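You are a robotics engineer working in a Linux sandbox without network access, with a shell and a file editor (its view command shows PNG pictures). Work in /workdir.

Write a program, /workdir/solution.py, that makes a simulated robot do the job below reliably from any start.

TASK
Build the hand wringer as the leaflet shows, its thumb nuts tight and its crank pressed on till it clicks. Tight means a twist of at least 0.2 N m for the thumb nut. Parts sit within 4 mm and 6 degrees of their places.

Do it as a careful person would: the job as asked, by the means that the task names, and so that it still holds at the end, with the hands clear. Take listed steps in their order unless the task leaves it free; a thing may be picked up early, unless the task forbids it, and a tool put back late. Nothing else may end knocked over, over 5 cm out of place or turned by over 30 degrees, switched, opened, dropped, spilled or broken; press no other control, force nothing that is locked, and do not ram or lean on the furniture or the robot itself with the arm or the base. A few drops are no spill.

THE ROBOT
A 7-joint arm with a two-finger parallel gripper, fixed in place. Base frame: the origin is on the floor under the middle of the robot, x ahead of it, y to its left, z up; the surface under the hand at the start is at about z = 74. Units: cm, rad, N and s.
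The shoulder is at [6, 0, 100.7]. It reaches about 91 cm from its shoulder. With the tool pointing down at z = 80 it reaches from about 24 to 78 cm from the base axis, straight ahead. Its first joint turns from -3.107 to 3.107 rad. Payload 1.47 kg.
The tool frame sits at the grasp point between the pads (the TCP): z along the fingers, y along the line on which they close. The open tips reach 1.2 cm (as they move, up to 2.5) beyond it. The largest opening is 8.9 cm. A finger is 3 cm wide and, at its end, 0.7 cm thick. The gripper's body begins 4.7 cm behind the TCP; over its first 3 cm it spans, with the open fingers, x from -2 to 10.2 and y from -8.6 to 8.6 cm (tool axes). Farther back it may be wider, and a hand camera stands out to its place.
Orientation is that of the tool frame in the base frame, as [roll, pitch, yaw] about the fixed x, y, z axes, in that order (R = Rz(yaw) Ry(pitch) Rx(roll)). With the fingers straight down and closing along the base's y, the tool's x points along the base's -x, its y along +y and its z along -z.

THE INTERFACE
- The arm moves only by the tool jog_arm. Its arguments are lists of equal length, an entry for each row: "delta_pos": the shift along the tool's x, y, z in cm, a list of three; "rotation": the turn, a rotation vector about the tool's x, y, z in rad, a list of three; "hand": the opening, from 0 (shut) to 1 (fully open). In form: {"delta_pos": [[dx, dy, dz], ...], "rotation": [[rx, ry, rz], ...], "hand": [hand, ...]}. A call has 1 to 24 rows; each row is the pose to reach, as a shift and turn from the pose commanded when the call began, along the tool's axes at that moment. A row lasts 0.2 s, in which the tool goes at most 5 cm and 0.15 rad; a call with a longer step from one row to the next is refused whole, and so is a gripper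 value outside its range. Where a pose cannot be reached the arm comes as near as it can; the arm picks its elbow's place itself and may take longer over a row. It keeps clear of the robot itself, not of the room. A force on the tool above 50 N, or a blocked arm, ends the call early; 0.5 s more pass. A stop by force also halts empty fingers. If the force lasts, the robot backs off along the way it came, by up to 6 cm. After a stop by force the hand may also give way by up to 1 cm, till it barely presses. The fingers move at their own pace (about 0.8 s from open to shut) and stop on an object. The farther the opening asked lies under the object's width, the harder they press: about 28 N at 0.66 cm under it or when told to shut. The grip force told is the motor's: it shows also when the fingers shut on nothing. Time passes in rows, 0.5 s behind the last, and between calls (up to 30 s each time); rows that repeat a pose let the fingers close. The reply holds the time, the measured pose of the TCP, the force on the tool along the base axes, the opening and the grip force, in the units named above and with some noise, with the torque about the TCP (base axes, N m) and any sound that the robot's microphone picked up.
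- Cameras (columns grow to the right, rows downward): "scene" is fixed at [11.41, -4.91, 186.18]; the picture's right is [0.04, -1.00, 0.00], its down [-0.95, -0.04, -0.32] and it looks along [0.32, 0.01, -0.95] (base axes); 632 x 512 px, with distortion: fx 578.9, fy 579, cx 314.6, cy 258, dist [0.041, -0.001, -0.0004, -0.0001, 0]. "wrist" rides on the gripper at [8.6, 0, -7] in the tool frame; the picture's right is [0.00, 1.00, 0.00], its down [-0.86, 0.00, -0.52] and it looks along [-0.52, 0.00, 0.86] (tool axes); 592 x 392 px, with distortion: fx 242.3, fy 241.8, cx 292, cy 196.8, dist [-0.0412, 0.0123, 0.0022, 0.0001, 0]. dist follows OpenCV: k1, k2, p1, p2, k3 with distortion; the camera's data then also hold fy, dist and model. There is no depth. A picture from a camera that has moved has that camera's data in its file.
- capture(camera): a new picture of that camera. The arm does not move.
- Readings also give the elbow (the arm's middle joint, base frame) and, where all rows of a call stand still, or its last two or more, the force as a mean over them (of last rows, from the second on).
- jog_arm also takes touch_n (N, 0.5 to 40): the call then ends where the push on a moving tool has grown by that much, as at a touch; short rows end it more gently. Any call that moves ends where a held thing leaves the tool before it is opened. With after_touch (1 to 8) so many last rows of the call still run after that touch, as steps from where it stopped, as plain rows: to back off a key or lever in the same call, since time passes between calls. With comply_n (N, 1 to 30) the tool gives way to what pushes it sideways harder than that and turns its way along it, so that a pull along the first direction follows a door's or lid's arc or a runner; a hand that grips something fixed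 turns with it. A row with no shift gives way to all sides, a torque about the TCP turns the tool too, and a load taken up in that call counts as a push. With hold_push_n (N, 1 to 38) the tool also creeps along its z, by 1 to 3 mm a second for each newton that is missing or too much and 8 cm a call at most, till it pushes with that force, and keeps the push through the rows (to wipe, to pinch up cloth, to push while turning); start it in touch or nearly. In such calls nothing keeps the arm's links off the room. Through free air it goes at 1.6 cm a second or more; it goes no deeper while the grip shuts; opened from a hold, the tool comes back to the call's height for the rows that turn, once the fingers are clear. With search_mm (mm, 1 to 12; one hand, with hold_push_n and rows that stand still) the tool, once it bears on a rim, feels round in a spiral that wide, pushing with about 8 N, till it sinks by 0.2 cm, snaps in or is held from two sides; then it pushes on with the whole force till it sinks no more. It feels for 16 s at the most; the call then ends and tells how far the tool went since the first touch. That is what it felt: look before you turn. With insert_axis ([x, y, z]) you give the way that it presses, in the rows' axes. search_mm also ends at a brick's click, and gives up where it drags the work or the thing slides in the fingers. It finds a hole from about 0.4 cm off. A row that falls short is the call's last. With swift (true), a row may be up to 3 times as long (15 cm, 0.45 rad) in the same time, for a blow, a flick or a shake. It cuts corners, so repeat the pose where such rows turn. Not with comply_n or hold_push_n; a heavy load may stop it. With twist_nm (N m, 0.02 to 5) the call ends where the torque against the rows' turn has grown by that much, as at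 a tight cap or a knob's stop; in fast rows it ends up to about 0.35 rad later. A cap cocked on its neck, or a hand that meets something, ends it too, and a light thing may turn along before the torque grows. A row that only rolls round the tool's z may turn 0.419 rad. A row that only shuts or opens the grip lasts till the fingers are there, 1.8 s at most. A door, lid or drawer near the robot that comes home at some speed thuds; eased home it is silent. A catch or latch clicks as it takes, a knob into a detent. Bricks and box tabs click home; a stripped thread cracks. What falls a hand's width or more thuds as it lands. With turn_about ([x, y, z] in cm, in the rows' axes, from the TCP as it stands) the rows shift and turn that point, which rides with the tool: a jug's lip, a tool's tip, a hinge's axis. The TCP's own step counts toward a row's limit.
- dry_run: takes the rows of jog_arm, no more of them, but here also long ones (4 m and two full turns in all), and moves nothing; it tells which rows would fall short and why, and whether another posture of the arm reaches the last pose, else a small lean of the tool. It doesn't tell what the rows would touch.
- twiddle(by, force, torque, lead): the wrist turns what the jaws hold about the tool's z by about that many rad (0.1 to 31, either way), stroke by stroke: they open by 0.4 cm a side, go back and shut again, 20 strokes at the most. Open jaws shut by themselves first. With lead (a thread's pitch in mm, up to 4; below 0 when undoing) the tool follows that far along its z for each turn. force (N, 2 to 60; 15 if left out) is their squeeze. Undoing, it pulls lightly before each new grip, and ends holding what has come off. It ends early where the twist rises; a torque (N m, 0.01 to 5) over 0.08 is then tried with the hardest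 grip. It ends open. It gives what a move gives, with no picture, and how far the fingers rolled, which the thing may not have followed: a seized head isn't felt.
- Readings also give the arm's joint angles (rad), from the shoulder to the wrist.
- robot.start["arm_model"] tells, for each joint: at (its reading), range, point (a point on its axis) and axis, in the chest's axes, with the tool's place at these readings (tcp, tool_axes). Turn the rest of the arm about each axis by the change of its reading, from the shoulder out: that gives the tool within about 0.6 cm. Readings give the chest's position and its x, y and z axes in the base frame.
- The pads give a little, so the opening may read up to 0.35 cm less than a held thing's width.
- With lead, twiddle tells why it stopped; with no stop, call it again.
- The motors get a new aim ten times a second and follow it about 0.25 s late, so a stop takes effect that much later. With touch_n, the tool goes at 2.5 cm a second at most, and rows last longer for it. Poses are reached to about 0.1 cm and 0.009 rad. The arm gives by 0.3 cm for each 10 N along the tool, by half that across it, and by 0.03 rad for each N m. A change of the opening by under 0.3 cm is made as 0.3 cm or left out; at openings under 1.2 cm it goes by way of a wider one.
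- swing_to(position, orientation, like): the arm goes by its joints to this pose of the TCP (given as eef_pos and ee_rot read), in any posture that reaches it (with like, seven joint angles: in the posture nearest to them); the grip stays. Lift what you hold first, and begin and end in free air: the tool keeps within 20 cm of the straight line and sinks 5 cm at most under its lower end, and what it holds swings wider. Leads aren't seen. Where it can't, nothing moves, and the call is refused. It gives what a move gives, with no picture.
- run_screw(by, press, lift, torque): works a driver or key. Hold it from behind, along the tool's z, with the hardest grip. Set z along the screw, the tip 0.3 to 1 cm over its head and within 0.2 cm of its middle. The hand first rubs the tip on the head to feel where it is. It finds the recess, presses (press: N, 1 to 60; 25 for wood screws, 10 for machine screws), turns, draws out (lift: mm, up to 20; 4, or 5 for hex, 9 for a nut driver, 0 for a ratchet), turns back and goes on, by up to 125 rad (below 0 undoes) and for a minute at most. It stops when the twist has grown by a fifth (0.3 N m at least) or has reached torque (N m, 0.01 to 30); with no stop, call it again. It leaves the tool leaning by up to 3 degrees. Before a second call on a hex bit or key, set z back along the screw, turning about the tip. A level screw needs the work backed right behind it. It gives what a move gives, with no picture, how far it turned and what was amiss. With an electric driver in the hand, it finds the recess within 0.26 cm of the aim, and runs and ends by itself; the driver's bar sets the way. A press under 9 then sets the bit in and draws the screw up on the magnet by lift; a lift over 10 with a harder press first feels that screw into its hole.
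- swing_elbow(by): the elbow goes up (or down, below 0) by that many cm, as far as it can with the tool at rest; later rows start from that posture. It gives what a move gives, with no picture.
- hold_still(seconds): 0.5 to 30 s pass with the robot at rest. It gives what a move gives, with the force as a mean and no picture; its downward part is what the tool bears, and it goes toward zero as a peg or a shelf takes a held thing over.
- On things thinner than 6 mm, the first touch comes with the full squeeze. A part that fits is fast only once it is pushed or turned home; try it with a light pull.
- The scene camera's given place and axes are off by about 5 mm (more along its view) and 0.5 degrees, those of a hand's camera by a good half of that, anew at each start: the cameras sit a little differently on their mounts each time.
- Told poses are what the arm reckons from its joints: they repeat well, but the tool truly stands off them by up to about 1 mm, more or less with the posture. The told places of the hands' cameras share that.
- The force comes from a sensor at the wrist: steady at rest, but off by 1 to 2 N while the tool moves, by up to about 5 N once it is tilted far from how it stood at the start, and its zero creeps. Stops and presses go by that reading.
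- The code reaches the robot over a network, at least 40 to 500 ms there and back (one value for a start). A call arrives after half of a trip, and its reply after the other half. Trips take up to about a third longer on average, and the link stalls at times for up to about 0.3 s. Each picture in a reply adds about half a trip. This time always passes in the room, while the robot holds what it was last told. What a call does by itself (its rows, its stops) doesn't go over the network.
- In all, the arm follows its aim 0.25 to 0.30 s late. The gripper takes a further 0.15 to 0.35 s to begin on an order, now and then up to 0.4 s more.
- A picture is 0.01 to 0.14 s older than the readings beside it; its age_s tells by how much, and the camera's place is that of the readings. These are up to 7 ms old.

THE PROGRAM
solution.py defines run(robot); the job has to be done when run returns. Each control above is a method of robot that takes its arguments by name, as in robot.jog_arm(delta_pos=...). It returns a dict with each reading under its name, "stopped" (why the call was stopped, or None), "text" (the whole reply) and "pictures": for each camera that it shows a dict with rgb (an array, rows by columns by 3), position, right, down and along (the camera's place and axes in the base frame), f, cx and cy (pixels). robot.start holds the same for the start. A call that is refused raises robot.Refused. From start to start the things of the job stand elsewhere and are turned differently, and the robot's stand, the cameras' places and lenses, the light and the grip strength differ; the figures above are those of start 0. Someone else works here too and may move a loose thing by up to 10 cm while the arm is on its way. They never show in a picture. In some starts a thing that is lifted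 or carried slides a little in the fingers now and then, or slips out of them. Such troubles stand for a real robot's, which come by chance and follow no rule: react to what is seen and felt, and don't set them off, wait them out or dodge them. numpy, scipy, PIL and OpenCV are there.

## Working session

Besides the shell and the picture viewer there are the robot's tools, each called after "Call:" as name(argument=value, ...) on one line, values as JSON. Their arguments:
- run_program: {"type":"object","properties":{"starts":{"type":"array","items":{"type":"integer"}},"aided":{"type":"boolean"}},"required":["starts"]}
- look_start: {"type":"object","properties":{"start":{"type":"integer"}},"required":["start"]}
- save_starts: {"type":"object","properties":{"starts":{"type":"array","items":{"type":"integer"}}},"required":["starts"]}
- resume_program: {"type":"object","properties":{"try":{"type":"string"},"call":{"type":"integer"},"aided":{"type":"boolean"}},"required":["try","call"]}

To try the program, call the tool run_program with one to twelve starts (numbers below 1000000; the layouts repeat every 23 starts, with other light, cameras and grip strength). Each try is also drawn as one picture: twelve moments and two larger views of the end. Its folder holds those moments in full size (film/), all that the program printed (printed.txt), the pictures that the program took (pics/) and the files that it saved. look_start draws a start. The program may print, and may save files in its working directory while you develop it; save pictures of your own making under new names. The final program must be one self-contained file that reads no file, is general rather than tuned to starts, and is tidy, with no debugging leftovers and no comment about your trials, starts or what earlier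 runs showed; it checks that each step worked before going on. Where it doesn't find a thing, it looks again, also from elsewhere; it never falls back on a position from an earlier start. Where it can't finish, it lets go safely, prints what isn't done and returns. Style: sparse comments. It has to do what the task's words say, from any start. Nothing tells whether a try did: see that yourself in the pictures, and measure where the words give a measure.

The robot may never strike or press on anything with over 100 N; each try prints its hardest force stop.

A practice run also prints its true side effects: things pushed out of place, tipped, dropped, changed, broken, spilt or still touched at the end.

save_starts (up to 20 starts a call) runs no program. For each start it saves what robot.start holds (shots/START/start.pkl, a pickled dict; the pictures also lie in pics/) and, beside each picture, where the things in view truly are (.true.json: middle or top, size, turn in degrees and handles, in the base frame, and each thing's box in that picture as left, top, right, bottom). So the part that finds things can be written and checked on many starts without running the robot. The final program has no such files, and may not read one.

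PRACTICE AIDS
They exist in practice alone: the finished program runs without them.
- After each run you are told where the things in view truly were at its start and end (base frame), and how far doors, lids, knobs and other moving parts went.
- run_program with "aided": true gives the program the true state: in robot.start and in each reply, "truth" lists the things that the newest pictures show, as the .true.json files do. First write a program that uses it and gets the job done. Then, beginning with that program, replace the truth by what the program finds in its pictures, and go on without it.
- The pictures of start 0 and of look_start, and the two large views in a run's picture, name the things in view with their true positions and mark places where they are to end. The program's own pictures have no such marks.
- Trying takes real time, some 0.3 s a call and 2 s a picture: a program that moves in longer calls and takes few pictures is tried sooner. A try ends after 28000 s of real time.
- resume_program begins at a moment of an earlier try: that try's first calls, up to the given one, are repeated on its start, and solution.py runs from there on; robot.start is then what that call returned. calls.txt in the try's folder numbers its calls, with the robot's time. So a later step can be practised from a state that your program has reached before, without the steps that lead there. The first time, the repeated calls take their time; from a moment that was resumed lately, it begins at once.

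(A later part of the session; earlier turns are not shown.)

```bash
cd /workdir && cat src/f_fit.py src/h_world.py
```

```text
def in_front(view, thing, others):
    """Those of the others that may hide some of the thing."""
    ray = thing.middle - view.eye
    found = []
    for other in others:
        d = other.middle - view.eye
        f = np.clip(d @ ray / (ray @ ray), 0, 1)
        if other is not thing and np.linalg.norm(d - f * ray) < other.kind.radius + thing.kind.radius:
            found.append(other)
    return found


def match(view, thing, others, reach):
    """Pairs the thing's visible edge points with edges in the picture."""
    points, tangents = thing.kind.edges(apply(inv(thing.T), view.eye))
    X, tangents = apply(thing.T, points), tangents @ thing.T[:3, :3].T
    Q = apply(inv(view.T), X)
    keep = np.flatnonzero(view.inside(view.pixels(Q)) & (Q[:, 2] > 2))
    for other in [thing] + in_front(view, thing, others):
        if len(keep):
            keep = keep[other.entry(X[keep], view.eye - X[keep], -0.06 if other is thing else 0.0) > 1]
    if len(keep) < 6:
        return None
    X, Q = X[keep], Q[keep]
    uv = view.pixels(Q)
    normal = unit(view.project(X + 0.05 * tangents[keep]) - uv)[:, ::-1] * [1, -1]
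    strengths, offsets = view.crossings(uv, normal, reach)
    best = np.arange(len(uv)), (strengths / (strengths + 25) * np.exp(-(offsets / reach) ** 2)).argmax(1)
    offset, strength = offsets[best], strengths[best]
    slope = np.c_[normal, -(normal * Q[:, :2]).sum(1) / Q[:, 2]] * (view.K[0, 0] / Q[:, 2:])
    weight = 4 * (strength / (strength + 25)) ** 2 / (1 + (offset / (0.35 * reach)) ** 2) ** 2
    world_slope = slope @ view.T[:3, :3].T
    return Match(np.c_[world_slope, np.cross(X - thing.middle, world_slope)], -np.c_[slope, np.cross(Q, slope)],
                 offset, strength, weight, strengths, uv + offset[:, None] * normal)


Match = collections.namedtuple("Match", "by_thing by_camera offset strength weight profile pixel")


def lattice(*spans):
    """All small motions [shift, turn] on a grid; each span is (direction, half its range, steps)."""
    steps = np.meshgrid(*(np.linspace(-half, half, n) for _, half, n in spans))
    return np.stack(steps, -1).reshape(-1, len(spans)) @ np.array([d for d, _, _ in spans])


def votes(profile, shifts, blur):
    """For each column of pixel shifts, how much edge the points then lie on."""
    support = ndimage.gaussian_filter1d(profile ** 2 / (profile ** 2 + 400), 2 * blur, axis=1, mode="constant")
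    support[:, [0, -1]] = 0
    n = support.shape[1]
    return np.take_along_axis(support, (2 * shifts + n / 2).astype(np.int32).clip(0, n - 1), 1).sum(0)


def leap(thing, views, others, motions, reach, blur=1.0):
    """Moves the thing by that one of the motions which puts most of its edges on edges."""
    tally = np.zeros(len(motions))
    for view in views:
        m = match(view, thing, others, reach)
        if m:
            tally += votes(m.profile, m.by_thing.astype(np.float32) @ motions.T.astype(np.float32), blur)
    if tally.any():
        nudge(thing, motions[tally.argmax()])


def firmness(shift, tilt, height=None, spin=None):
    """How firmly a pose is kept, from the spreads that it may have."""
    return np.diag(1 / np.array([shift, shift, height or shift, tilt, tilt, spin or tilt]) ** 2)


def slackness(tool, sideways, deeper, tilt):
    """How firmly a held part keeps its pose: it can only slide and turn between the pads."""
    axes = np.kron(np.eye(2), tool[:3, :3])
    return axes @ np.diag(1 / np.array([sideways, 0.02, deeper, 0.005, tilt, 0.005]) ** 2) @ axes.T


def anchor(thing, home, firm):
    """Normal equations that draw a thing towards the pose `home`."""
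    error = np.r_[apply(home, thing.kind.middle) - thing.middle, rotvec(home[:3, :3] @ thing.T[:3, :3].T)]
    A = firm.copy()
    if thing.kind.axis is not None:
        A[3:, 3:] += 1e7 * np.outer(thing.T[:3, thing.kind.axis], thing.T[:3, thing.kind.axis])
    return A, firm @ error


def nudge(thing, x):
    middle, R = thing.middle + x[:3], turn(x[3:]) @ thing.T[:3, :3]
    thing.T = pose(middle - R @ thing.kind.middle, R)


def refine(thing, views, others, firm, reaches=(4, 3, 2, 1.5, 1.5)):
    home = thing.T
    for reach in reaches:
        A, b = anchor(thing, home, firm)
        for view in views:
            m = match(view, thing, others, reach)
            if m:
                A += m.by_thing.T @ (m.by_thing * m.weight[:, None])
                b += m.by_thing.T @ (m.weight * m.offset)
        nudge(thing, np.linalg.solve(A, b))


def likeness(view, thing, others):
    """The thing's kind, with the edges that this picture shows on it in place of the drawn ones."""
    uv = view.grid(3)
    uv = uv[np.isfinite(thing.entry(view.eye, view.rays(uv), 0.2))]
    soft = cv2.GaussianBlur(view.rgb, (0, 0), 0.8)
    gx, gy = (cv2.Scharr(soft, cv2.CV_32F, *d) for d in ((1, 0), (0, 1)))
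    xx, yy, xy = (view.at(cv2.GaussianBlur(g.sum(2), (0, 0), 2.0), uv) for g in (gx * gx, gy * gy, gx * gy))
    angle, straight = 0.5 * np.arctan2(2 * xy, xx - yy), np.hypot(2 * xy, xx - yy) > 0.7 * (xx + yy)
    normal = np.c_[np.cos(angle), np.sin(angle)]
    strengths, offsets = view.crossings(uv, normal, 1.5)
    best = np.arange(len(uv)), strengths.argmax(1)
    uv = uv + offsets[best][:, None] * normal
    rays = view.rays(uv)
    depth = thing.entry(view.eye, rays, 0.1)
    keep = np.isfinite(depth) & straight & (strengths[best] > 12)
    for other in in_front(view, thing, others):
        keep &= other.entry(view.eye, rays, 0.25) > depth - 0.6
    kind = copy.copy(thing.kind)
    kind.points = apply(inv(thing.T), view.eye + rays[keep] * depth[keep, None])
    kind.tangents = unit(view.rays(uv + normal[:, ::-1] * [1, -1]) - rays)[keep] @ thing.T[:3, :3]
    kind.cones = []
    return kind


def edges_met(view, thing):
    """In how many small cells of the picture the thing's edges lie on edges."""
    m = match(view, thing, [], 1.5)
    cells = np.zeros((view.width // 3 + 1, view.height // 3 + 1))
    if m:
        np.maximum.at(cells, tuple((m.pixel // 3).astype(int).T), hits(m))
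    return cells.sum()


def place_camera(hand_view):
    """A first guess at the camera's place on the hand, from the fingers' outline."""
    for half, reach in ((0.9, 28), (0.2, 7)):
        m = match(hand_view, Thing(FINGERS, hand_view.tool), [], reach)
        motions = lattice(*((d, half, 21) for d in np.eye(6)[:3]))
        step = motions[votes(m.profile * 0.3, m.by_camera @ motions.T, 0.7 + half).argmax()]
        hand_view.mount[:] = hand_view.mount @ pose(step[:3])


def calibrate(hand_view, things, views, others, reaches):
    """Fits the camera's place on the hand to the fingers' outline, together with the poses of level things."""
    mount, homes, fingers = hand_view.mount, [t.T for t in things], Thing(FINGERS, hand_view.tool)
    for reach in reaches:
        A, b = np.zeros((6 + 6 * len(things),) * 2), np.zeros(6 + 6 * len(things))
        A[:6, :6] = firmness(0.5, 0.004)
        b[:6] = -A[:6, :6] @ np.r_[mount[:3, 3], rotvec(mount[:3, :3])]
        m = match(hand_view, fingers, [], reach)
        A[:6, :6] += m.by_camera.T @ (m.by_camera * m.weight[:, None])
        b[:6] += m.by_camera.T @ (m.weight * m.offset)
        for i, (thing, home) in enumerate(zip(things, homes)):
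            own = np.arange(6) + 6 + 6 * i
            both = np.r_[:6, own]
            A[np.ix_(own, own)], b[own] = anchor(thing, home, firmness(1.0, 1e-4, spin=0.1))
            for view in views:
                m = match(view, thing, others, reach)
                if m:
                    J = np.c_[m.by_camera, m.by_thing]
                    A[np.ix_(both, both)] += 0.2 * J.T @ (J * m.weight[:, None])
                    b[both] += 0.2 * J.T @ (m.weight * m.offset)
        x = np.linalg.solve(A, b).reshape(-1, 6)
        mount[:] = mount @ pose(x[0, :3], turn(x[0, 3:]))
        for thing, step in zip(things, x[1:]):
            nudge(thing, step)


def overlap(view, thing, others):
    """Pixel sums: the thing's colour inside its outline, the outline's area, and its colour in a rim around."""
    Q = apply(inv(view.T) @ thing.T, thing.kind.hull)
    uv = view.pixels(Q[Q[:, 2] > 1])
    if len(uv) == 0:
        return np.zeros(4)
    lo, hi = uv.min(0) - 8, uv.max(0) + 8
    step = max(1.0, math.sqrt(np.prod(np.minimum(hi - lo, 500)) / 1200))
    uv = view.grid(step, lo, hi)
    if len(uv) == 0:
        return np.zeros(4)
    rays = view.rays(uv)
    near, inner = thing.entry(view.eye, rays, 0.4), thing.entry(view.eye, rays)
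    depth, body = np.where(np.isfinite(inner), inner, near), np.isfinite(inner)
    rim = np.isfinite(near) & ~body
    for other in in_front(view, thing, others):
        hit = other.entry(view.eye, rays, 0.05)
        body &= hit > depth - 0.2
        rim &= (hit > depth - 0.2) if set(other.kind.colours).isdisjoint(thing.kind.colours) else np.isinf(hit)
    colour = tint(view.at(view.colours, uv), thing.kind)
    return step ** 2 * np.array([colour[body].sum(), body.sum(), colour[rim].sum(), rim.sum()])


def hits(m):
    """How well each of a match's points lies on an edge, from 0 to 1."""
    return m.strength ** 2 / (m.strength ** 2 + 100) * np.exp(-(m.offset / 0.9) ** 2)


def judge(thing, views, others):
    """Scores how well edges and colours bear the thing out; False if too little of it is in view."""
    met, count, sums = 0.0, 0, np.zeros(4)
    for view in views:
        m = match(view, thing, others, 1.5)
        if m:
            met += hits(m).sum()
            count += len(m.offset)
            sums += overlap(view, thing, others)
    if count < 0.25 * len(thing.kind.points):
        return False
    inside, around = sums[0] / (sums[1] + 1), sums[2] / (sums[3] + 1)
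    colour = math.sqrt(inside) * (1 if thing.kind.colours == ["pale"] else 1 - 0.7 * around)
    thing.score, thing.evidence = met / count * colour, (met - 0.2 * count) * thing.kind.step * colour
    return True


def tip(opening):
    """How far the fingertips reach beyond the TCP."""
    return math.sqrt(5.47 ** 2 - (opening / 2 - 0.9) ** 2) - 2.96


@functools.lru_cache(maxsize=None)
def hand_balls(opening):
    """The gripper as balls [x, y, z, radius] in the tool's axes."""
    w, t, balls = opening / 2, tip(opening), []

    def grid(xs, ys, zs, radius):
        balls.extend((x, side * y, z, radius) for x in xs for y in ys for z in zs for side in (-1, 1))

    def link(a, b, radius):
        for f in (0.25, 0.5, 0.75, 1.0):
            grid((-0.6, 0.6), [a[0] + f * (b[0] - a[0])], [a[1] + f * (b[1] - a[1])], radius)

    grid(np.linspace(-1.5, 1.5, 7), (w, w + 0.7), [t], 0.0)
    grid(np.linspace(-1.15, 1.15, 5), [w + 0.35], t - np.linspace(0.35, 3.55, 6), 0.35)
    grid((-0.35, 0.35), [w + 1.0], t - np.linspace(1.35, 3.9, 4), 0.5)
    knuckle, bulge = (w + 1.0, t - 4.5), (min(w + 4.2, 7.8), t - 7.2)
    grid((-0.65, 0.65), [knuckle[0]], [knuckle[1]], 0.65)
    link(knuckle, (2.0, -7.4), 0.7)
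    link(knuckle, bulge, 0.8)
    link(bulge, (3.5, -9.0), 0.8)
    grid((-1.2, -0.05, 1.1, 2.2), np.linspace(0.5, 4.3, 5), [-5.5], 0.8)
    grid((-0.9, 0.5, 1.9), np.linspace(0.7, 4.0, 3), [-7.0], 1.1)
    grid((-1.7, 1.7), (1.0, 3.1), (-10.0, -12.5, -15.0), 2.1)
    grid([-4.1], [0.9], (-9.4, -10.6), 1.3)
    for x, z in ((-2.8, -6.6), (-3.9, -7.6), (-5.0, -8.6)):
        grid([x], (0.55, 1.6), [z], 0.7)
    grid([9.3], [0.6], [-7.9], 1.9)
    link((0.5, -12.0), (0.5, -22.0), 4.2)
    balls.extend((x, 0.0, z, 1.5) for x, z in ((5.0, -11.5), (7.3, -10.0)))
    return np.array(balls)


class World:
    """What stands on the table, as last seen."""

    def __init__(self):
        self.things, self.dropped = [], False

    def of(self, kind):
        return [t for t in self.things if t.kind is kind]

    def loose(self):
        return [t for t in self.things if t.kind in PARTS and t.seat is None]

    def levels(self, kind, xy):
        """The heights at which a kind may lie, each with the cells where it may."""
        boards = [t for t in self.things if t.kind in BOARDS]
        if kind not in PARTS:
            return [(TABLE, True)]
        slack = min(2.0, 0.4 * kind.radius)
        on_bed = [(TABLE + BED_TOP, bed.beyond(xy) < 0) for bed in self.of(BED) if self.dropped]
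        if len(boards) < len(BOARDS):
            return [(TABLE, True), (TABLE + BOARD, True)] + on_bed
        out = np.min([b.beyond(xy) for b in boards], axis=0)
        return [(TABLE, out > -slack), (TABLE + BOARD, out < slack)] + on_bed

    @staticmethod
    def propped(thing, others):
        """Whether a tilted thing stands on something and leans on something."""
        X = apply(thing.T, thing.kind.skin)
        low = X[:, 2].min()
        X = X[X[:, 2] > low + 0.35]
        return low > TABLE - 0.25 and any(o.distance(X).min() < 0.2 for o in others)

    def settle(self, thing, views, others, close):
        """Fits a guess to the pictures: level first, then free to tilt if that suits clearly better."""
        kind, (x, y, _, _, _, spin) = thing.kind, np.eye(6)
        upright = kind.axis is not None and abs(thing.T[2, kind.axis]) > 0.9
        for half, n in [(1.6, 13), (0.5, 9)] if kind.radius > 8 else [(0.45, 9)]:
            spans = [(x, half, n), (y, half, n)] + [(spin, min(0.25, half / kind.radius), n)] * (not upright)
            leap(thing, views, others, lattice(*spans), 5 + 8 * half + 6 * close, 0.5 + half)
        refine(thing, views, others, firmness(1.0, 0.002, 0.05, 0.2), (2, 1.5, 1.5))
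        if not judge(thing, views, others):
            return False
        if close and kind in PARTS and thing.score > 0.15 and not (kind is SPRING and upright):
            free = Thing(kind, thing.T)
            refine(free, views, others, firmness(1.0, 0.3, 0.5, 0.2), (7, 6, 5, 4, 3, 3, 2, 2, 1.5))
            if self.propped(free, others) and judge(free, views, others) and free.score > thing.score + 0.05:
                thing.T, thing.score, thing.evidence = free.T, free.score, free.evidence
        return True

    def try_leaning(self, thing, views):
        """Tips a thing each way, and keeps the lean that suits the pictures much better."""
        kind, R, others = thing.kind, thing.T[:3, :3], [t for t in self.things if t is not thing]
        low = apply(thing.T, kind.hull)[:, 2].min()
        levels = [level for level in (TABLE, TABLE + BOARD, TABLE + BED_TOP) if low - 1.5 < level < low + 0.5]
        axes, best = [axis for axis in R.T if abs(axis[2]) < 0.5], thing
        judge(thing, views, others)
        for axis, angle, level in itertools.product(axes, (0.12, -0.12, 0.28, -0.28), levels):
            guess = Thing(kind, kind.resting(turn(axis * angle) @ R, thing.middle, level))
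            refine(guess, views, others, firmness(1.0, 0.3, 0.5, 0.2), (7, 5, 4, 3, 2, 1.5))
            if judge(guess, views, others) and guess.score > max(best.score, thing.score + 0.12):
                best = guess
        thing.T, thing.score = best.T, best.score

    def guess(self, views, kinds, centre, radius, close, firm):
        reach = radius + max(k.radius for k in kinds)
        eyes = np.array([v.eye for v in views])
        span = 150 if kinds == [LEAFLET] else eyes[:, 2].max() - TABLE + 5
        lo = np.maximum(centre - reach, eyes.min(0) - span)[:2]
        hi = np.minimum(centre + reach, eyes.max(0) + span)[:2]
        scans = functools.lru_cache(maxsize=None)(lambda cell: Scan(views, lo, hi, cell))
        for kind in kinds:
            scan = scans(0.5 if kind.radius > 8 else 0.2 if close else 0.25)
            area = np.linalg.norm(scan.xy - centre[:2], axis=2) < radius
            area &= np.linalg.norm(scan.xy, axis=2) > (55 if kind is LEAFLET else 20)
            guesses = [g for level, cells in self.levels(kind, scan.xy)
                       for g in scan.guesses(kind, level, area & cells, kind.count + 2)]
            guesses = (Thing(kind, T) for _, T in sorted(guesses, key=lambda g: -g[0]))
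            guesses = (g for g in guesses if not any(g.clashes(t) for t in firm if t.kind not in BOARDS))
            yield from itertools.islice(guesses, 4 + (3 if close else 5) * kind.count)

    def detect(self, views, kinds, centre, radius, close=False):
        """Looks afresh for things of these kinds within `radius` of `centre`."""
        def fit(thing):
            return self.settle(thing, views, firm + [o for o in old if not o.clashes(thing)], close)

        old = [t for t in self.things if t.kind in kinds and t.seat is None
               and np.linalg.norm((t.middle - centre)[:2]) < radius]
        firm = [t for t in self.things if t not in old]
        again = [Thing(t.kind, t.T) for t in old]
        in_view = [fit(t) for t in again]
        found = list(itertools.compress(again, in_view))
        found += filter(fit, list(self.guess(views, kinds, centre, radius, close, firm)))
        found += filter(fit, [Thing(t.kind, t.T @ t.kind.lookalike) for t in found
                              if t.score > 0.25 and t.kind.lookalike is not None])
        self.things = firm + [t for t, seen in zip(old, in_view) if not seen]
        for thing in sorted(found, key=lambda t: -t.evidence * (1.1 if t.T[2, 2] > 0.9 else 1)):
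            spare = len(self.of(thing.kind)) - thing.kind.count
            if close:
                needed = 0.45 if spare >= 0 and not any(thing.clashes(t) for t in old) else 0.3
            else:
                needed = 0.25 if spare < (2 if thing.kind.count > 2 else 0) else 1.0
            if thing.score > needed and not any(thing.clashes(t) for t in self.things
                                                if (t.kind in BOARDS) == (thing.kind in BOARDS)):
                self.things.append(thing)

    def clearance(self, balls, skip=(), enough=5.0):
        X = balls[:, :3]
        best = min(enough, (X[:, 2] - balls[:, 3]).min() - TABLE)
        lo, hi = (X - balls[:, 3:]).min(0), (X + balls[:, 3:]).max(0)
        for thing in self.things:
            kind = thing.kind
            if thing not in skip and np.maximum(lo - thing.middle, thing.middle - hi).max() < kind.radius + enough:
                local, radii = apply(inv(thing.T), X), balls[:, 3] + kind.berth
                gap = np.maximum(np.abs(local - kind.middle) - np.ptp(kind.hull, axis=0) / 2, 0)
                near = np.linalg.norm(gap, axis=1) - radii < max(best, 0.01)
                if near.any():
                    best = min(best, (kind.distance(local[near]) - radii[near]).min())
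        return best

    def headroom(self, balls):
        """The gap over anything that may have been pushed into the way unseen."""
        floor = TABLE + 4
        for bed in self.of(BED):
            floor = np.where(bed.beyond(balls[:, :2]) - balls[:, 3] < 7, TABLE + ROD_TOP - 1, floor)
        return (balls[:, 2] - balls[:, 3] - floor).min()

    def move_bed(self, T):
        bed = self.of(BED)[0]
        bed.T = T
        for thing in self.things:
            if thing.seat is not None:
                thing.T = T @ thing.seat


def placed(T, balls):
    return np.c_[apply(T, balls[:, :3]), balls[:, 3]]


def specks(points):
    return np.c_[points, np.zeros(len(points))]
```

```bash
cd /workdir && cat src/k_plan.py && cat tmp/wrap.py tmp/rp.py
```

```text
Take = collections.namedtuple("Take", "cost grasp width opening")
Put = collections.namedtuple("Put", "cost goal drop opening away")
# A pose for a part, the heights from which it may be let go, and the hand's way in and out as shifts from there.
Goal = collections.namedtuple("Goal", "cost pose drops way")
THREADED = (PEDESTAL, WOOD, PRESSURE, SPRING, BRIDGE)
STAND_OFF = 2.5
LEANS = [sign * lean for lean in (0, 12, 21, 30, 37, 45, 60) for sign in (1, -1)][1:]
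PAD = np.array([(x, 0.0, -z) for x in np.arange(-1.3, 1.31, 0.2) for z in np.arange(0.15, 2.8, 0.2)])


def closings(thing, grip):
    """The directions, in the part's axes, along which the fingers may close, each with the way down."""
    kind, up = thing.kind, thing.T[2, :3]
    if grip.across is not None:
        lines = [s * np.eye(3)[grip.across] for s in (1, -1)]
        downs = np.vstack([np.eye(3), -np.eye(3)])
        return [(y, downs[(downs @ up + 9 * np.abs(downs @ y)).argmin()]) for y in lines if abs(y @ up) < 0.45]
    axis = np.eye(3)[kind.axis]
    if abs(axis @ up) > 0.7:
        down = -axis * np.sign(axis @ up)
        return [(flat(a), down) for a in np.radians(np.arange(0, 360, 15))]
    y = unit(np.cross(axis, up))
    return [(s * y, unit(np.cross(axis, y))) for s in (1, -1)]


def hold_cost(kind, grasp, width):
    """How poor a grip is: by the pads' area on the part and their distance from its middle."""
    X = apply(grasp, PAD + [0, 0, tip(width)])
    gaps = np.array([kind.distance(X + s * width / 2 * grasp[:3, 1]) for s in (-1, 1)])
    touch = gaps < (0.04 + gaps.min(1, keepdims=True))
    if gaps.min() < -0.2 or gaps.min(1).max() > 0.15 or touch.sum(1).min() < 5:
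        return np.inf
    lever = np.linalg.norm(np.mean([X[t].mean(0) for t in touch], axis=0) - kind.middle)
    return 12 / touch.sum(1).min() + (0.12 * lever if kind.radius < 8 else 0.0)


def lean_cost(down):
    return (np.arccos(np.clip(down, -1, 1)) / 0.8) ** 2


def grasps(thing):
    """All ways to grip the thing as it lies: (cost, tool pose in its axes, width), cheapest first."""
    kind, up, found = thing.kind, thing.T[2, :3], []
    floor = (kind.hull @ up).min() + 0.25
    for grip in kind.grips:
        for (y, down), lean in itertools.product(closings(thing, grip), LEANS):
            z = turn(y * math.radians(lean)) @ down
            x = np.cross(y, z)
            for spot, (i, side), depth in itertools.product(grip.spots, enumerate(grip.sideways), grip.deeper):
                point = np.array(spot) + side * x + depth * z
                point = point + unit(up - y * (up @ y)) * max(0.0, floor - point @ up + 1.5 * abs(x @ up))
                grasp = pose(point - z * tip(grip.width), np.c_[x, y, z])
                cost = hold_cost(kind, grasp, grip.width) + lean_cost(-z @ up) + 0.15 * (i > 0) + 2 * abs(y @ up)
                if cost < np.inf and -z @ up > 0.4:
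                    found.append((cost + (grip.width > 8), grasp, grip.width))
    return sorted(found, key=lambda f: f[0])


def centred(grasp, slack=0.25):
    """Whether the tool's axis is the part's, as it must be to screw a nut on."""
    return grasp[2, 2] < -0.997 and np.linalg.norm(apply(inv(grasp), UP)[:2]) < slack


def suits(kind, grasp):
    """Whether a part that is held like this can be fitted: the crank is pressed on by hub and handle together."""
    return centred(grasp) if kind is NUT else kind is not CRANK or abs(grasp[2, 1]) > 0.9


def variants(kind, T):
    """All poses in which the part looks as it does at T."""
    turns = [np.eye(3)] if kind.axis is None else [turn(np.eye(3)[kind.axis] * a) for a in np.radians(range(0, 360, 15))]
    pivot = kind.middle if kind.axis != 0 else np.zeros(3)
    return [T @ pose(pivot - R @ pivot, R) for R in (twin @ spin for twin in kind.twins for spin in turns)]


def rise_for(kind, seat):
    """How far over its seat a part is clear of the rods."""
    return 6.0 if kind is CRANK else ROD_TOP + 1.0 - seat[2, 3] - kind.hull[:, 2].min()


def upward(height):
    return np.linspace(0, height, int(height / 1.7) + 2)[:, None] * UP


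def clear_of(thing, T, width):
    """How far over the gripping pose T the fingers are well clear of the thing."""
    return max(5.0, apply(thing.T, thing.kind.hull)[:, 2].max() + 2.5 - apply(T, (0, 0, tip(width)))[2])


def flips(kind, R):
    """How many quarter turns a part with axes R lacks to stand as it does in the wringer."""
    if kind.axis == 0 or kind is CRANK:
        return 0
    return round(math.acos(np.clip(max(R[2] @ twin[2] for twin in kind.twins), -1, 1)) / (math.pi / 2))


class Planner:
    """Chooses how to take a part and how to put it down."""

    def __init__(self, arm, world):
        self.arm, self.world, self.snags, self.postures = arm, world, [], {}

    def posture(self, T):
        cell = 1.5 if np.linalg.norm(T[:3, 3] - self.arm.kin.shoulder) < 67 else 0.2
        key = np.rint(T[:3] / [0.05, 0.05, 0.05, cell]).astype(int).tobytes(), cell
        if key not in self.postures:
            self.postures[key] = self.arm.kin.stretch(T)
        return self.postures[key]

    def way_in(self, T, width, way, thing, taking):
        """The cost of coming along `way` to T and closing or opening there, and the opening for it."""
        least = -0.3 if taking else 0.1
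        shut = self.world.clearance(placed(moved(T, way[0]), hand_balls(round(width, 1))), [thing], 0.6)
        best, opening = -1.0, None
        for extra in (1.4, 0.7, 0.5) if shut > least else ():
            trial = round(min(OPEN, width + extra), 1)
            balls = np.vstack([placed(moved(T, shift), hand_balls(trial)) for shift in way])
            gap = min(shut, self.world.clearance(balls, [] if taking else [thing], 0.6))
            if gap > best + 0.02:
                best, opening = gap, trial
            if gap >= min(shut, extra / 2 - 0.1, 0.35):
                break
        squeeze = 10 * max(0.0, 0.12 - best) * (1 + len(self.snags))
        return (2.5 * (0.6 - best) + squeeze if best > least else np.inf), opening

    def reach_cost(self, T, way, thing):
        """How awkward T and the end of its way are for the arm; poses like those that failed cost more."""
        q = self.posture(T)
        if q is None or self.world.clearance(self.arm.kin.links(q), [thing], 1.5) < 1.5:
            return np.inf
        postures = [q] + [self.posture(moved(T, shift)) for shift in way[[way[:, 2].argmax(), -1]]]
        if any(p is None for p in postures):
            return np.inf
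        strain = max(np.maximum(0, [abs(p[6]) - 1.9, abs(p[6]) - 2.76, 0.95 - p[3], 0.62 - p[3], p[3] - 3.0, -0.6 - p[1]])
                     @ [0.4, 5.0, 1.0, 10.0, 10.0, 3.0] for p in postures)
        snags = sum(all(np.less(apart(T, snag), (1.2, 0.25))) for snag in self.snags)
        return np.abs(q) @ [0, 0, 0.3, 0, 0.2, 0, 0.15] + strain + 1.5 * snags

    def put(self, thing, grasp, width, goals, bound=np.inf):
        """The best way to one of the goals with this grasp; None if there is none."""
        P = np.array([goal.pose for goal in goals]).reshape(-1, 4, 4) @ grasp
        costs = np.array([goal.cost for goal in goals]) + 0.6 * lean_cost(-P[:, 2, 2])
        costs[P[:, 2, 2] > -0.25] = np.inf
        balls = hand_balls(round(width, 1))
        lowest = (P[:, 2, :3] @ balls[:, :3].T - balls[:, 3]).min(1) + P[:, 2, 3]
        best = None
        for i in np.argsort(costs):
            for drop in goals[i].drops:
                cost = costs[i] + 0.7 * drop
                if cost >= bound or lowest[i] + drop < TABLE + 0.1:
                    continue
                way = np.maximum(goals[i].way, (-np.inf, -np.inf, drop))
                tight, opening = self.way_in(P[i], width, way, thing, False)
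                if cost + tight < bound:
                    cost += tight + self.reach_cost(P[i], way, thing)
                    if cost < bound:
                        best, bound = Put(cost, goals[i].pose, drop, opening, way[-1]), cost - 0.1
                    break
        return best

    def plan(self, thing, goals, fitting):
        """The best way to take the thing to one of the goals, as (Take, Put); None if there is none."""
        best, bound = None, 12.0 if fitting else 20.0
        for cost, grasp, width in grasps(thing):
            if cost >= bound:
                break
            if fitting and not suits(thing.kind, grasp):
                continue
            T = thing.T @ grasp
            way = upward(clear_of(thing, T, width))
            tight, opening = self.way_in(T, width, way, thing, True)
            cost += tight + (self.reach_cost(T, way, thing) if cost + tight < bound else 0.0)
            put = self.put(thing, grasp, width, goals, bound - cost) if cost < bound else None
            if put:
                best, bound = (Take(cost, grasp, width, opening), put), cost + put.cost - 0.1
            elif best:
                # The longer the search goes on, the more another plan has to gain.
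                bound -= 0.008 if cost < bound else 0.002
        return best

    def seat_goals(self, kind, seat):
        """The ways for a part to sit at its seat, which is given in the bed's axes."""
        T = self.world.of(BED)[0].T @ seat
        rise = rise_for(kind, seat)
        if kind is not CRANK:
            drops = [d for d in (0, 0.4, 0.8, 1.5, 2.5, 4.5) if d == 0 or (kind in THREADED and d < rise - 2.5)]
            return [Goal(0.0, V, drops, upward(rise)) for V in variants(kind, T)]
        way_in = np.vstack([STAND_OFF / 2 * T[:3, 0], upward(rise) + STAND_OFF * T[:3, 0]])
        others, goals = [t for t in self.world.things if t.kind in (CRANK, DRIVE)], []
        for angle, side in itertools.product((1.57, 1.25, 1.9, 0.95, 2.2), (1, -1)):
            V = T @ pose(R=rx(side * angle))
            if self.world.clearance(specks(np.vstack(apply(V, kind.skin) + way_in[:, None])), others) > 0:
                way_out = upward(rise)[:, 2:] * side * V[:3, 1]
                goals.append(Goal(float(angle > 1.6), V, [0], np.vstack([way_out[:1], way_in, way_out])))
        return goals

    def handle_grip(self, crank):
        """The best tool pose for closing on the handle of the hanging crank; None if there is none."""
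        options, way = [], upward(8)
        for yaw, lean, tilt in itertools.product((0, math.pi), (0, -0.2, -0.4, 0.15), (0, 0.35, -0.35)):
            R = rx(tilt) @ ry(-lean) @ downward(yaw)
            T = crank.T @ pose(np.array([4.9, 0, -4.6]) + R[:, 2] * (0.6 - tip(2.0)), R)
            tight = max(self.way_in(T, width, way, crank, True)[0] for width in (2.1, 6.6))
            options.append((tight + self.reach_cost(T, way, crank) + abs(tilt) + 0.5 * abs(lean), T))
        cost, T = min(options, key=lambda option: option[0])
        return T if cost < np.inf else None

    def drag(self, pan):
        """Where closed fingers go into the pan and how they move to give it room; None if it has enough."""
        def room(shift):
            T = moved(pan.T, shift * across)
            return self.world.clearance(np.vstack([placed(T @ grasp, hand_balls(7.0)), placed(T, rim)]), [pan], 0.3)

        across, rim = unit(pan.T[:3, 1] * [1, 1, 0]), specks(PAN.points * [1, 1, 0] + 0.6 * UP)
        for _, grasp, _ in grasps(pan):
            T = moved(pan.T @ grasp, 0.4 * UP)
            shift = max(np.arange(-2.4, 2.5, 0.3), key=lambda s: room(s) - 0.02 * abs(s))
            stroke = across * (shift + 1.9 * np.sign(shift))
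            if self.reach_cost(T, np.vstack([upward(5), stroke]), pan) < np.inf:
                return (T, stroke) if room(shift) > room(0) + 0.2 else None
        return None

    def clutter(self, thing):
        """Points on everything else that stands on the boards or near them."""
        return np.vstack([apply(t.T, t.kind.studs if t.kind in BOARDS else t.kind.skin)
                          for t in self.world.things if t is not thing])

    def free_spots(self, thing, clutter):
        """The roomiest places for setting a part down: on the boards, or on the table between them and the bed."""
        bases, radius = [t for t in self.world.things if t.kind in BOARDS + [BED]], thing.kind.radius
        area = cv2.convexHull(np.vstack([apply(t.T, t.kind.hull)[:, :2] for t in bases]).astype(np.float32))
        xy = np.array([p for p in itertools.product(range(-90, 90, 2), repeat=2)
                       if cv2.pointPolygonTest(area, p, True) > 0], float)
        out = np.min([base.beyond(xy) for base in bases], axis=0)
        X = np.c_[xy, TABLE + BOARD * (out < 0)][(out > radius + 0.5) | (out < -4)]
        room = np.linalg.norm(X[:, None, :2] - clutter[:, :2], axis=2).min(1).clip(0, radius + 8)
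        far = np.abs(np.linalg.norm((X - self.arm.kin.shoulder)[:, :2], axis=1) - 50)
        merit, spots = room - 0.25 * far - 0.5 * np.maximum(0, far - 14) - 2 * (X[:, 2] == TABLE), []
        for i in np.argsort(-merit):
            if room[i] > min(radius + 1, 5) and all(np.linalg.norm(X[i] - s) > 7 for s in spots):
                spots.append(X[i])
        return spots[:3]

    def rest_goals(self, thing):
        """Ways to set a part down in the open: upright, or else lying with its top towards the robot."""
        kind, clutter, goals = thing.kind, self.clutter(thing), []
        for (rank, spot), rest, yaw in itertools.product(enumerate(self.free_spots(thing, clutter)), kind.rests,
                                                         np.radians(range(0, 360, 45))):
            out = heading(spot - self.arm.kin.shoulder)
            T = kind.resting(rz(out + yaw) @ rest, spot, spot[2])
            if Thing(kind, T).distance(clutter).min() > 1.0:
                away = 1 + min(flat(out) @ T[:3, :3] @ twin[:, 2] for twin in kind.twins)
                left = flips(kind, rest)
                cost = 0.3 * rank + (left > 0) * (3 + 2 * away + 6 * (left >= flips(kind, thing.T[:3, :3])))
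                upright = kind.axis is not None and abs(rest[2, kind.axis]) > 0.9
                goals += [Goal(cost, V, (0, 0.4, 0.8), upward(4)) for V in variants(kind, T)[::24 if upright else 1]]
        return goals

    def relocation(self, thing):
        """A plan for setting a part down elsewhere; if there is one, one that brings it nearer to upright."""
        goals, left = self.rest_goals(thing), flips(thing.kind, thing.T[:3, :3])
        better = [goal for goal in goals if flips(thing.kind, goal.pose[:3, :3]) < left]
        return (better and self.plan(thing, better, fitting=False)) or self.plan(thing, goals, fitting=False)


import pickle, time, sys, traceback
np.set_printoptions(precision=2, suppress=True, linewidth=200)
_LOG = open('log.txt', 'w'); _S = dict(depth=0, job=None, pics=0, truth=[], calls=0); _SNAPS = []
_NAMES = {'wringer bed': BED, 'drip pan': PAN, 'pedestal block': PEDESTAL, 'wooden block': WOOD, 'pressure block': PRESSURE, 'drive roller': DRIVE, 'idle roller': IDLE, 'wringer bridge': BRIDGE, 'pressure spring': SPRING, 'thumb nut': NUT}
def L(*a): print(' ' * _S['depth'] + ' '.join(str(x) for x in a), file=_LOG, flush=True)
def _short(s): return (s or '').replace('the force on the tool changed by as much as was asked', 'TOUCH').replace('stopped in row', 'row')[:170]
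def _tilt(T): return math.degrees(math.acos(np.clip(T[2, 2], -1, 1)))
def _terr(t):
    c = [(np.linalg.norm(np.array(s['centre']) - t.middle), s) for s in _S['truth'] if _NAMES.get(s['name']) is t.kind or (t.kind is CRANK and 'crank' in s['name'])]
    if not c: return ''
    d, s = min(c, key=lambda x: x[0])
    return 'terr %s tilt %.1f' % (t.middle - np.array(s['centre']), s['tilt'])
def _d(t): return '%s %s yaw %.1f tilt %.1f s%.2f %s' % (t.kind.name, t.middle, math.degrees(heading(t.T[:3, 0])), _tilt(t.T), t.score, _terr(t))
class _Rec:
    def __init__(s, r): s.r = r; s.start = r.start; s.Refused = r.Refused
    def __getattr__(s, n):
        def f(**k):
            _S['calls'] += 1
            r = getattr(s.r, n)(**k)
            if n == 'capture':
                _S['truth'] = r.get('truth', []); _S['pics'] += 1; _S['pic'] = {a: b for a, b in r['pictures'][k['camera']].items() if a != 'rgb'}
            else:
                o = {a: b for a, b in k.items() if a not in ('delta_pos', 'rotation', 'hand', 'position', 'orientation', 'like')}
                L('.%d' % _S['calls'], n[:5], len(k.get('hand', '')) or '', np.array(k['delta_pos'][-1]) if 'delta_pos' in k else '', o or '', 't%.0f' % r['time'], r['eef_pos'], 'F', r.get('mean force', r['ft_force']), r['moment'], 'w', r['grip_width'], r.get('heard', ''), _short(r['stopped']), *[(a, r[a]) for a in ('fingers rolled', 'strokes') if a in r])
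            return r
        return f
def _hook(cls, name, pre=None, post=None):
    f = getattr(cls, name)
    def g(self, *a, **k):
        t0 = time.process_time(); m = pre(self, *a, **k) if pre else None; _S['depth'] += 1
        try: r = f(self, *a, **k)
        except (Trouble, Failure) as e:
            _S['depth'] -= 1
            if not getattr(e, 'told', 0): L('!!', name, type(e).__name__, e); e.told = 1
            raise
        _S['depth'] -= 1
        if post: L(name, post(self, r, m, *a, **k), 'cpu%.0f' % (time.process_time() - t0))
        return r
    setattr(cls, name, g)
def _state(job):
    w, a, s = job.world, job.arm, job.sight
    return dict(things=[(t.kind.name, t.T, t.score, t.seat, t is a.load) for t in w.things], dropped=w.dropped, mount=s.mount.copy(), tone=s.tone, shift=s.shift, width=a.width, grasp=a.grasp, reply={k: v for k, v in a.reply.items() if k != 'pictures'}, todo=len(job.todo), call=_S['calls'])
def _snap(self, r, m):
    _SNAPS.append(dict(_state(_S['job']), n=_S['pics'], pic=_S['pic'], truth=_S['truth'], by=sys._getframe(2).f_code.co_name)); return '#%d' % _S['pics']
_hook(Sight, 'snap', None, _snap)
_hook(Sight, 'survey', None, lambda s, r, m: 'mount %s %s\n' % (s.mount[:3, 3], np.degrees(rotvec(s.mount[:3, :3]))) + '\n'.join('   ' + _d(t) for t in s.world.things))
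_hook(Sight, 'look', lambda s, t: L('look at', _d(t)), lambda s, r, m, t: r and _d(r))
for _n in ('search', 'look_around', 'find_bed'): _hook(Sight, _n, lambda s, *a, _n=_n: L('>', _n, a[:1] and getattr(a[0], 'name', '')), lambda s, r, m, *a: [(t.kind.name[:4], t.middle.round(1).tolist(), round(t.score, 2)) for t in s.world.loose() if a and (t.kind is a[0] or (isinstance(a[0], list) and t.kind in a[0]))])
_judge = judge
def judge(thing, views, others):
    r = _judge(thing, views, others); _S['judged'] = (thing, r); return r
def _last(T):
    g, ok = _S['judged']; return 'seen %s s%.2f d%s a%s' % (ok, g.score, apply(g.T, g.kind.middle) - apply(T, g.kind.middle), np.degrees(rotvec(g.T[:3, :3] @ T[:3, :3].T)))
_hook(Sight, 'confirm', lambda s, t: t.T, lambda s, r, m, t: '%s %s %s' % (r, _last(m), _terr(t)))
_hook(Sight, 'check_seat', lambda s, t: t.T, lambda s, r, m, t: '%s %s %s' % (bool(r and fits(r.T, t.T)), _last(t.T), _terr(t)))
_hook(Sight, 'track_bed', lambda s, v: s.world.of(BED)[0].T, lambda s, r, m, v: '%s %s' % (r, _last(m)))
_hook(Sight, 'check_load', lambda s, v: s.arm.grasp, lambda s, r, m, v: '%s s%.2f d%s a%s %s' % (r, s.arm.load.score, apply(inv(s.arm.grasp), s.arm.load.kind.middle) - apply(inv(m), s.arm.load.kind.middle), np.degrees(rotvec(s.arm.grasp[:3, :3].T @ m[:3, :3])), _terr(s.arm.load)))
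_hook(Sight, 'memorise', lambda s: s.arm.grasp, lambda s, r, m: 'd%s a%s %s' % (apply(inv(s.arm.grasp), s.arm.load.kind.middle) - apply(inv(m), s.arm.load.kind.middle), np.degrees(rotvec(s.arm.grasp[:3, :3].T @ m[:3, :3])), _terr(s.arm.load)))
def _plan(s, p, m, t, *a, **k):
    if not p: return 'NONE'
    take, put = p; ln = lambda T: math.degrees(math.acos(np.clip(-T[2, 2], -1, 1))) * np.sign(-T[2, 0] + 1e-9)
    return '%.1f+%.1f w%.1f/%.1f/%.1f l%.0f/%.0f p%s drop %.1f' % (take.cost, put.cost, take.width, take.opening, put.opening, ln(t.T @ take.grasp), ln(put.goal @ take.grasp), apply(take.grasp, (0, 0, tip(take.width))).round(1), put.drop)
_hook(Planner, 'plan', None, _plan)
_hook(Job, 'step', lambda s, k, seat: L('STEP', k.name, seat[:3, 3], 'call', _S['calls']), lambda s, r, m, k, seat: 'done')
for _n in ('pick', 'set_down', 'mount', 'lay_aside', 'hang', 'drag', 'wiggle'): _hook(Job, _n, lambda s, *a, _n=_n: L('>', _n))
for _n in ('lower', 'start_thread', 'press_on'): _hook(Job, _n, lambda s, T, *a: L('> to', T[:3, 3]), lambda s, r, m, T, *a: '%s left %s' % (r, (s.arm.T - T)[:3, 3]))
_hook(Job, 'tighten', None, lambda s, r, m, h, l: '%s left %s' % (r, (s.arm.T - h)[:3, 3]))
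_init = Job.__init__
def _init2(self, robot): _init(self, robot); _S['job'] = self
Job.__init__ = _init2
_run = run
def run(robot):
    t0 = time.time()
    try: _run(_Rec(robot))
    except Exception: L(traceback.format_exc()); print(traceback.format_exc()[-500:])
    st = {k: v for k, v in robot.start.items() if k != 'pictures'}
    pickle.dump(dict(snaps=_SNAPS, start=st, end=_state(_S['job'])), open('data.pkl', 'wb'))
    L('END real %.0f cpu %.0f' % (time.time() - t0, time.process_time()))
exec(open('/workdir/tmp/dev.py').read())
class Fake:
    class Refused(Exception): pass
def rdir(n): return os.path.dirname(sorted(glob.glob('/workdir/runs/*_start%d/data.pkl'%n))[-1]) if isinstance(n,int) else '/workdir/runs/'+n
_D={}
def data(n):
    if n not in _D: _D[n]=pickle.load(open(rdir(n)+'/data.pkl','rb'))
    return _D[n]
def pics(n): return sorted(glob.glob(rdir(n)+'/pics/*.png'),key=lambda f:(int(os.path.basename(f).split('_')[0]),f))
def snap_of(n,k): return [s for s in data(n)['snaps'] if s['n']==k][0]
def view_at(n,k,mount=None,tone=None):
    s=snap_of(n,k); e=data(n)['end']
    v=View(dict(s['pic'],rgb=cv2.imread(pics(n)[k+1])[:,:,::-1]),e['mount'].copy() if mount is None else mount,s['shift'])
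    v.hide_hand(s['width']); v.colours=colour_maps(v.rgb,e['tone']); return v
def state(n,k):
    s=snap_of(n,k) if k else data(n)['end']; r=Fake(); r.start=dict(data(n)['start']); r.start.update(s['reply'])
    r.start['pictures']={c:json.load(open('%s/pics/000_%s.json'%(rdir(n),c))) for c in ('wrist','scene')}
    job=Job(r); w,a,g=job.world,job.arm,job.sight; w.dropped=s['dropped']
    for name,T,score,seat,held in s['things']:
        t=Thing(KN[name],T); t.score,t.seat=score,seat; w.things.append(t)
        if held: a.load,a.grasp=t,s['grasp']
    g.mount,g.tone,g.shift=s['mount'].copy(),s['tone'],s['shift']; job.todo=STEPS[len(STEPS)-s['todo']:]
    return job
def show(items,out='/workdir/tmp/o.png',sc=1,cols=2,lines=True):
    ims=[]
    for n,k in items:
        j=state(n,k); im=draw(view_at(n,k),j.world.things if lines else [],sc); cv2.putText(im,'%s #%d'%(n,k),(4,14),0,.5,(0,255,255),1); ims.append(im)
    grid(ims,out,cols)
def grid(ims,out='/workdir/tmp/o.png',cols=2):
    while len(ims)%cols: ims.append(0*ims[0])
    cv2.imwrite(out,np.vstack([np.hstack(ims[i:i+cols]) for i in range(0,len(ims),cols)]))
def big(v,things,t,sc=3,size=(200,130)):
    im=cv2.resize(v.rgb[:,:,::-1].astype(np.uint8),None,fx=sc,fy=sc,interpolation=cv2.INTER_CUBIC)
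    for x in ([t] if t else []):
        p,_=x.kind.edges(apply(inv(x.T),v.eye)); X=apply(x.T,p); ok=(apply(inv(v.T),X)[:,2]>2)&v.inside(v.project(X))
        for o in things: ok&=o.entry(X,v.eye-X,-.06)>1
        for u in v.project(X[ok]): cv2.circle(im,tuple(int(c) for c in (u+.5)*sc-.5),1,(255,255,0),-1)
    c=(v.project(t.middle) if t else np.array([296,200]))*sc
    return cv2.getRectSubPix(im,(size[0]*sc,size[1]*sc),tuple(map(float,c)))
```

```bash
cd /workdir && cat tmp/sim.py tmp/t53.py tmp/sm.sh tmp/lg.sh; ls runs | tail -15
```

```text
# kinematic simulation: sim.py SEED world...   (world = start number with fit2.pkl or data.pkl)
__name__='x'
exec(open('/workdir/tmp/rp.py').read())
def world_of(n):
    if n<200:
        d=rundir(n); D=pickle.load(open(d+'/data.pkl','rb')); m,th=pickle.load(open(d+'/fit2.pkl','rb')); st=dict(D['start'])
    else:
        D=data(n); s=[s for s in D['snaps'] if len(s['things'])>10][0]; th=[(t[0],t[1]) for t in s['things']]; st=dict(D['start']); d=rdir(n)
    st['pictures']={c:json.load(open('%s/pics/000_%s.json'%(d,c))) for c in ('wrist','scene')}
    st.setdefault('stopped',None)
    return st,[Thing(KN[a],T) for a,T in th]
NOTES=[]
def note(*a): NOTES.append(' '.join(str(x) for x in a))
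class Sim:
    class Refused(Exception): pass
    def __init__(s,st):
        s.start=st; s.kin=Kinematics(st); s.q=np.array(st['joint angles']); s.T=s.aim=T_of(st); s.w=8.88; s.job=None; s.calls=0; s.t=0
        s.q=s.kin.descend(s.T,s.q,s.q,0,True)
    def reply(s,stopped=None):
        s.calls+=1
        return {'eef_pos':s.T[:3,3].tolist(),'ee_rot':Rotation.from_matrix(s.T[:3,:3]).as_euler('xyz').tolist(),'joint angles':s.q.tolist(),'grip_width':s.w,'ft_force':[0,0,0],'stopped':stopped,'gripper_force':0,'fingers rolled':18}
    def check(s,T,q,what,lim):
        a=s.job.arm; r=a.room(T,q)
        if r<lim: note('CLOSE %.2f'%r,what,sys._getframe(4).f_code.co_name,s.job.todo and s.job.todo[0][0].name)
    def jog_arm(s,delta_pos,rotation,hand,**o):
        A=s.aim; caller=sys._getframe(2).f_code.co_name; prev=A
        for d,r in zip(delta_pos,rotation):
            T=A@pose(d,turn(r)); far,ang=apart(prev,T); assert far<5 and ang<.15,(far,ang); prev=T
            s.t+=max(.2,far/2.5 if 'touch_n' in o else 0)
            q=s.kin.descend(T,s.q,s.q,0.02,True); F=s.kin.forward(q)[0]
            if apart(F,T)[0]>.2 or apart(F,T)[1]>.02:
                note('SHORT',caller,sys._getframe(3).f_code.co_name,q); s.q,s.T,s.aim=q,F,F; return s.reply()
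            if np.abs(q-s.q).max()>.6: note('JUMP',caller,s.q,q)
            s.q,s.T,s.aim=q,T,T
            if caller=='steer': s.check(T,q,'steer',0.3)
        s.t+=.7
        s.w=hand[-1]*OPEN if hand[-1]>0 else (s.w if s.job.arm.load else s.job.want)
        return s.reply()
    def swing_to(s,position,orientation,like):
        s.T=s.aim=pose(position,Rotation.from_euler('xyz',orientation).as_matrix()); s.t+=1+np.abs(s.q-like).max(); s.q=np.array(like)
        if s.q[1]<-.85: note('LOWQ1',s.q,sys._getframe(4).f_code.co_name)
        return s.reply()
    def twiddle(s,**k): s.w=4; s.t+=140; return s.reply('rose to the torque')
Sight.snap=lambda s:1
def _look(s,t):
    v=s.close_views(t)
    if len(v)<2: note('VIEWS',len(v),t.kind.name,t.middle)
    return t
Sight.look=_look; Sight.confirm=lambda s,t:True; Sight.memorise=lambda s:None; Sight.check_load=lambda s,v:True; Sight.track_bed=lambda s,v:True
Sight.check_seat=lambda s,t:t
def _survey(s):
    s.arm.grip(OPEN); th=s.world.things; s.world.things=[]
    v=s.sweep(53, 40, (-48, -24, 0, 24, 48)); s.world.things=th; bed=s.world.of(BED)[0]; facing = s.outward(bed.middle) + math.pi
    near = s.visit(eye_pose(bed.T[:3, 3] + 6 * UP, facing + a, 0.35, 31) for a in (-1.9, 0, 1.9))
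    if len(v)<5 or len(near)<2: note('SURVEY',len(v),len(near))
Sight.survey=_survey
def _search(s,k): raise Failure('missing '+k[0].name)
Sight.search=_search
def _fit(s,T,seat,drop): return s.arm.line(moved(T,UP*drop))
Job.lower=Job.press_on=_fit
def _thread(s,T,seat,_):
    arm=s.arm; arm.line(moved(T,UP*.85)); axis = pose((T @ inv(arm.grasp))[:3, 3])
    arm.rows([axis @ pose(R=rz(-a)) @ inv(axis) @ arm.aim for a in np.arange(0.1, 1.55, 0.1)]); return True
Job.start_thread=_thread
_pick=Job.pick
_hang=Job.hang
def hang(s,c):
    s.want=2.0
    if s.planner.handle_grip(c) is None: note('NO HANDLE GRIP')
    _hang(s,c)
Job.hang=hang
def pick(s,t,take): s.want=take.width; return _pick(s,t,take)
Job.pick=pick
_drag=Job.drag
def drag(s,T,shift):
    s.want=0; _drag(s,T,shift); p=s.world.of(PAN)[0]; p.T=moved(p.T,shift-1.9*unit(shift))
Job.drag=drag
_sd=Job.set_down
def sd(s,put):
    t=s.arm.load; _sd(s,put); t.T=put.goal; note('set down',t.kind.name,'flips',flips(t.kind,t.T[:3,:3]),'drop',put.drop,'%.1f'%put.cost)
Job.set_down=sd
_plan=Planner.plan
def plan(s,t,*a,**k):
    t0=time.process_time(); p=_plan(s,t,*a,**k); dt=time.process_time()-t0
    if not p or dt>12 or p[0].cost+p[1].cost>5.5: note('plan',t.kind.name,'flips',flips(t.kind,t.T[:3,:3]),t.middle.round(0),p and '%.1f+%.1f'%(p[0].cost,p[1].cost),'%.0fs'%dt)
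    return p
Planner.plan=plan
_ti=Trouble.__init__
def ti(s,*a): _ti(s,*a); note('!!',a[0],[sys._getframe(i).f_code.co_name for i in (1,2,3)])
Trouble.__init__=ti
def scatter(job,t,rng,drop):
    w=job.world; k=t.kind; bed=job.bed
    for _ in range(200):
        if drop:
            f=rng.random(); xy=(t.middle+f*(bed.middle-t.middle))[:2]+rng.normal(size=2)*3; R=rz(rng.random()*6.3)@k.rests[rng.integers(len(k.rests))]
        else:
            xy=t.middle[:2]+flat(rng.random()*6.3)[:2]*rng.random()*10; R=rz(rng.normal()*.3)@t.T[:3,:3]
        for lv in (TABLE,TABLE+BOARD):
            T=k.resting(R,xy,lv); X=apply(T,k.skin)
            if lv>TABLE and min(b.beyond(xy) for b in w.things if b.kind in BOARDS)>-1: continue
            if all(o.distance(X).min()>-.02 and Thing(k,T).distance(apply(o.T,o.kind.skin)).min()>-.02 for o in w.things if o is not t):
                t.T=T; return
def simulate(n,seed):
    st,th=world_of(n); r=Sim(st); job=Job(r); r.job=job; job.world.things=th; NOTES.clear(); rng=np.random.default_rng(seed*1000+n); t0=time.process_time()
    for k in PARTS:
        for t in sorted(job.world.of(k),key=lambda t:-t.score)[k.count:]: th.remove(t)
    job.todo=[s for i,s in enumerate(STEPS) if sum(x[0] is s[0] for x in STEPS[:i+1])<=len(job.world.of(s[0]))]
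    miss=len(STEPS)-len(job.todo); _step=job.step
    def step(kind,seat):
        c=[t for t in job.world.loose() if t.kind is kind]
        if seed and rng.random()<.5: scatter(job,c[-1],rng,kind.radius<8 and rng.random()<.7)
        _step(kind,seat)
    job.step=step
    try: job.build(); res='ok'
    except (Trouble,Failure) as e: res='FAIL %s %s'%(e,job.todo[0][0].name); pickle.dump((n,[(t.kind.name,t.T,t.seat) for t in job.world.things]),open('/workdir/tmp/fail_%d_%d.pkl'%(n,seed),'wb'))
    job.leave()
    print('==',n,'layout',n%23,'seed',seed,res,'missing',miss,'calls',r.calls,'t%.0f cpu%.0f'%(r.t,time.process_time()-t0))
    for x,c in collections.Counter(NOTES).items(): print('   ',x[:150],'x%d'%c if c>1 else '')
    sys.stdout.flush()
if sys.argv[1]!='-':
    for n in sys.argv[2:]: simulate(int(n),int(sys.argv[1]))
import sys; sys.argv=['x','-']
exec(open('/workdir/tmp/why.py').read())
n=292; s=data(n)['snaps'][-1]; job=state(n,s['n']); a=job.arm
c=job.world.of(CRANK)[0]; a.load=c; a.grasp=inv(c.T)@a.T; a.aim=moved(a.T,5*UP); a.T=a.aim; c.T=a.T@inv(a.grasp)
print(a.T.round(2),a.q,a.width)
for h in (0,1,2,3,4,6,8,10,12,15,20):
    T=moved(a.aim,h*UP); print(h,blocker(job.world,a.bulk(T),[c]), a.kin.solve(T,a.q,.08) is not None)
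for h in (83,90,96,102,110): print(h,a.gate(a.aim,h)[0] is not None)
put=job.planner.put(c,a.grasp,a.width,job.planner.rest_goals(c)); T=moved(put.goal@a.grasp,4*UP); print(T.round(2))
for h in (83,90,96,102,110,116):
    (A,_),(B,b)=a.gate(a.aim,h),a.gate(T,h)
    if A is None or B is None: print(h,A is None,B is None); continue
    q0=a.kin.descend(A,a.q,a.q,0.,True); path=[q0+(b-q0)*f for f in np.linspace(0,1,30)]
    print(h,q0,b,min((job.world.headroom(a.bulk(a.kin.forward(q)[0],q)),i) for i,q in enumerate(path)),min((a.room(a.kin.forward(q)[0],q),i) for i,q in enumerate(path)))
# compact summary of the newest runs of the given starts
for n in "$@"; do f=$(ls /workdir/runs/*_start$n/log.txt | tail -1); echo "== $n (layout $((n%23)))  $(tail -1 $f)  $(grep -c '^step done' $f) steps"
awk '/^STEP/{s=$2" "$3" @"$NF; p=0} /!!|lower False|start_thread False|press_on False|check_seat False|check_load False|confirm False|> search|> look_around|> set_down|> wiggle|look None|Traceback|Error|thud/{ if(!p){print " "s; p=1}; sub(/ cpu[0-9]+$/,""); gsub(/  +/," "); print "   " substr($0,1,140)}' $f; done
# lg.sh start from_call to_call
f=$(ls /workdir/runs/*_start$1/log.txt | tail -1)
awk -v a=$2 -v b=$3 '{ if (match($0,/^ *\.[0-9]+ /)) { s=$1; sub(/\./,"",s); c=s+0 } if (c>=a && c<=b) print }' $f | sed "s/ cpu[0-9]*\$//; s/seen True //; s/ tilt 0.0\$//; s/  */ /g; s/jog_a/j/; s/{'touch_n': \([0-9]*\)}/T\1/; s/, / /g; s/'//g" | cut -c1-${4:-190}
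027_start269
028_start269
029_start269
030_start270
030_start271
030_start272
030_start273
030_start274
030_start275
030_start276
030_start283
030_start287
030_start289
030_start291
030_start292
```

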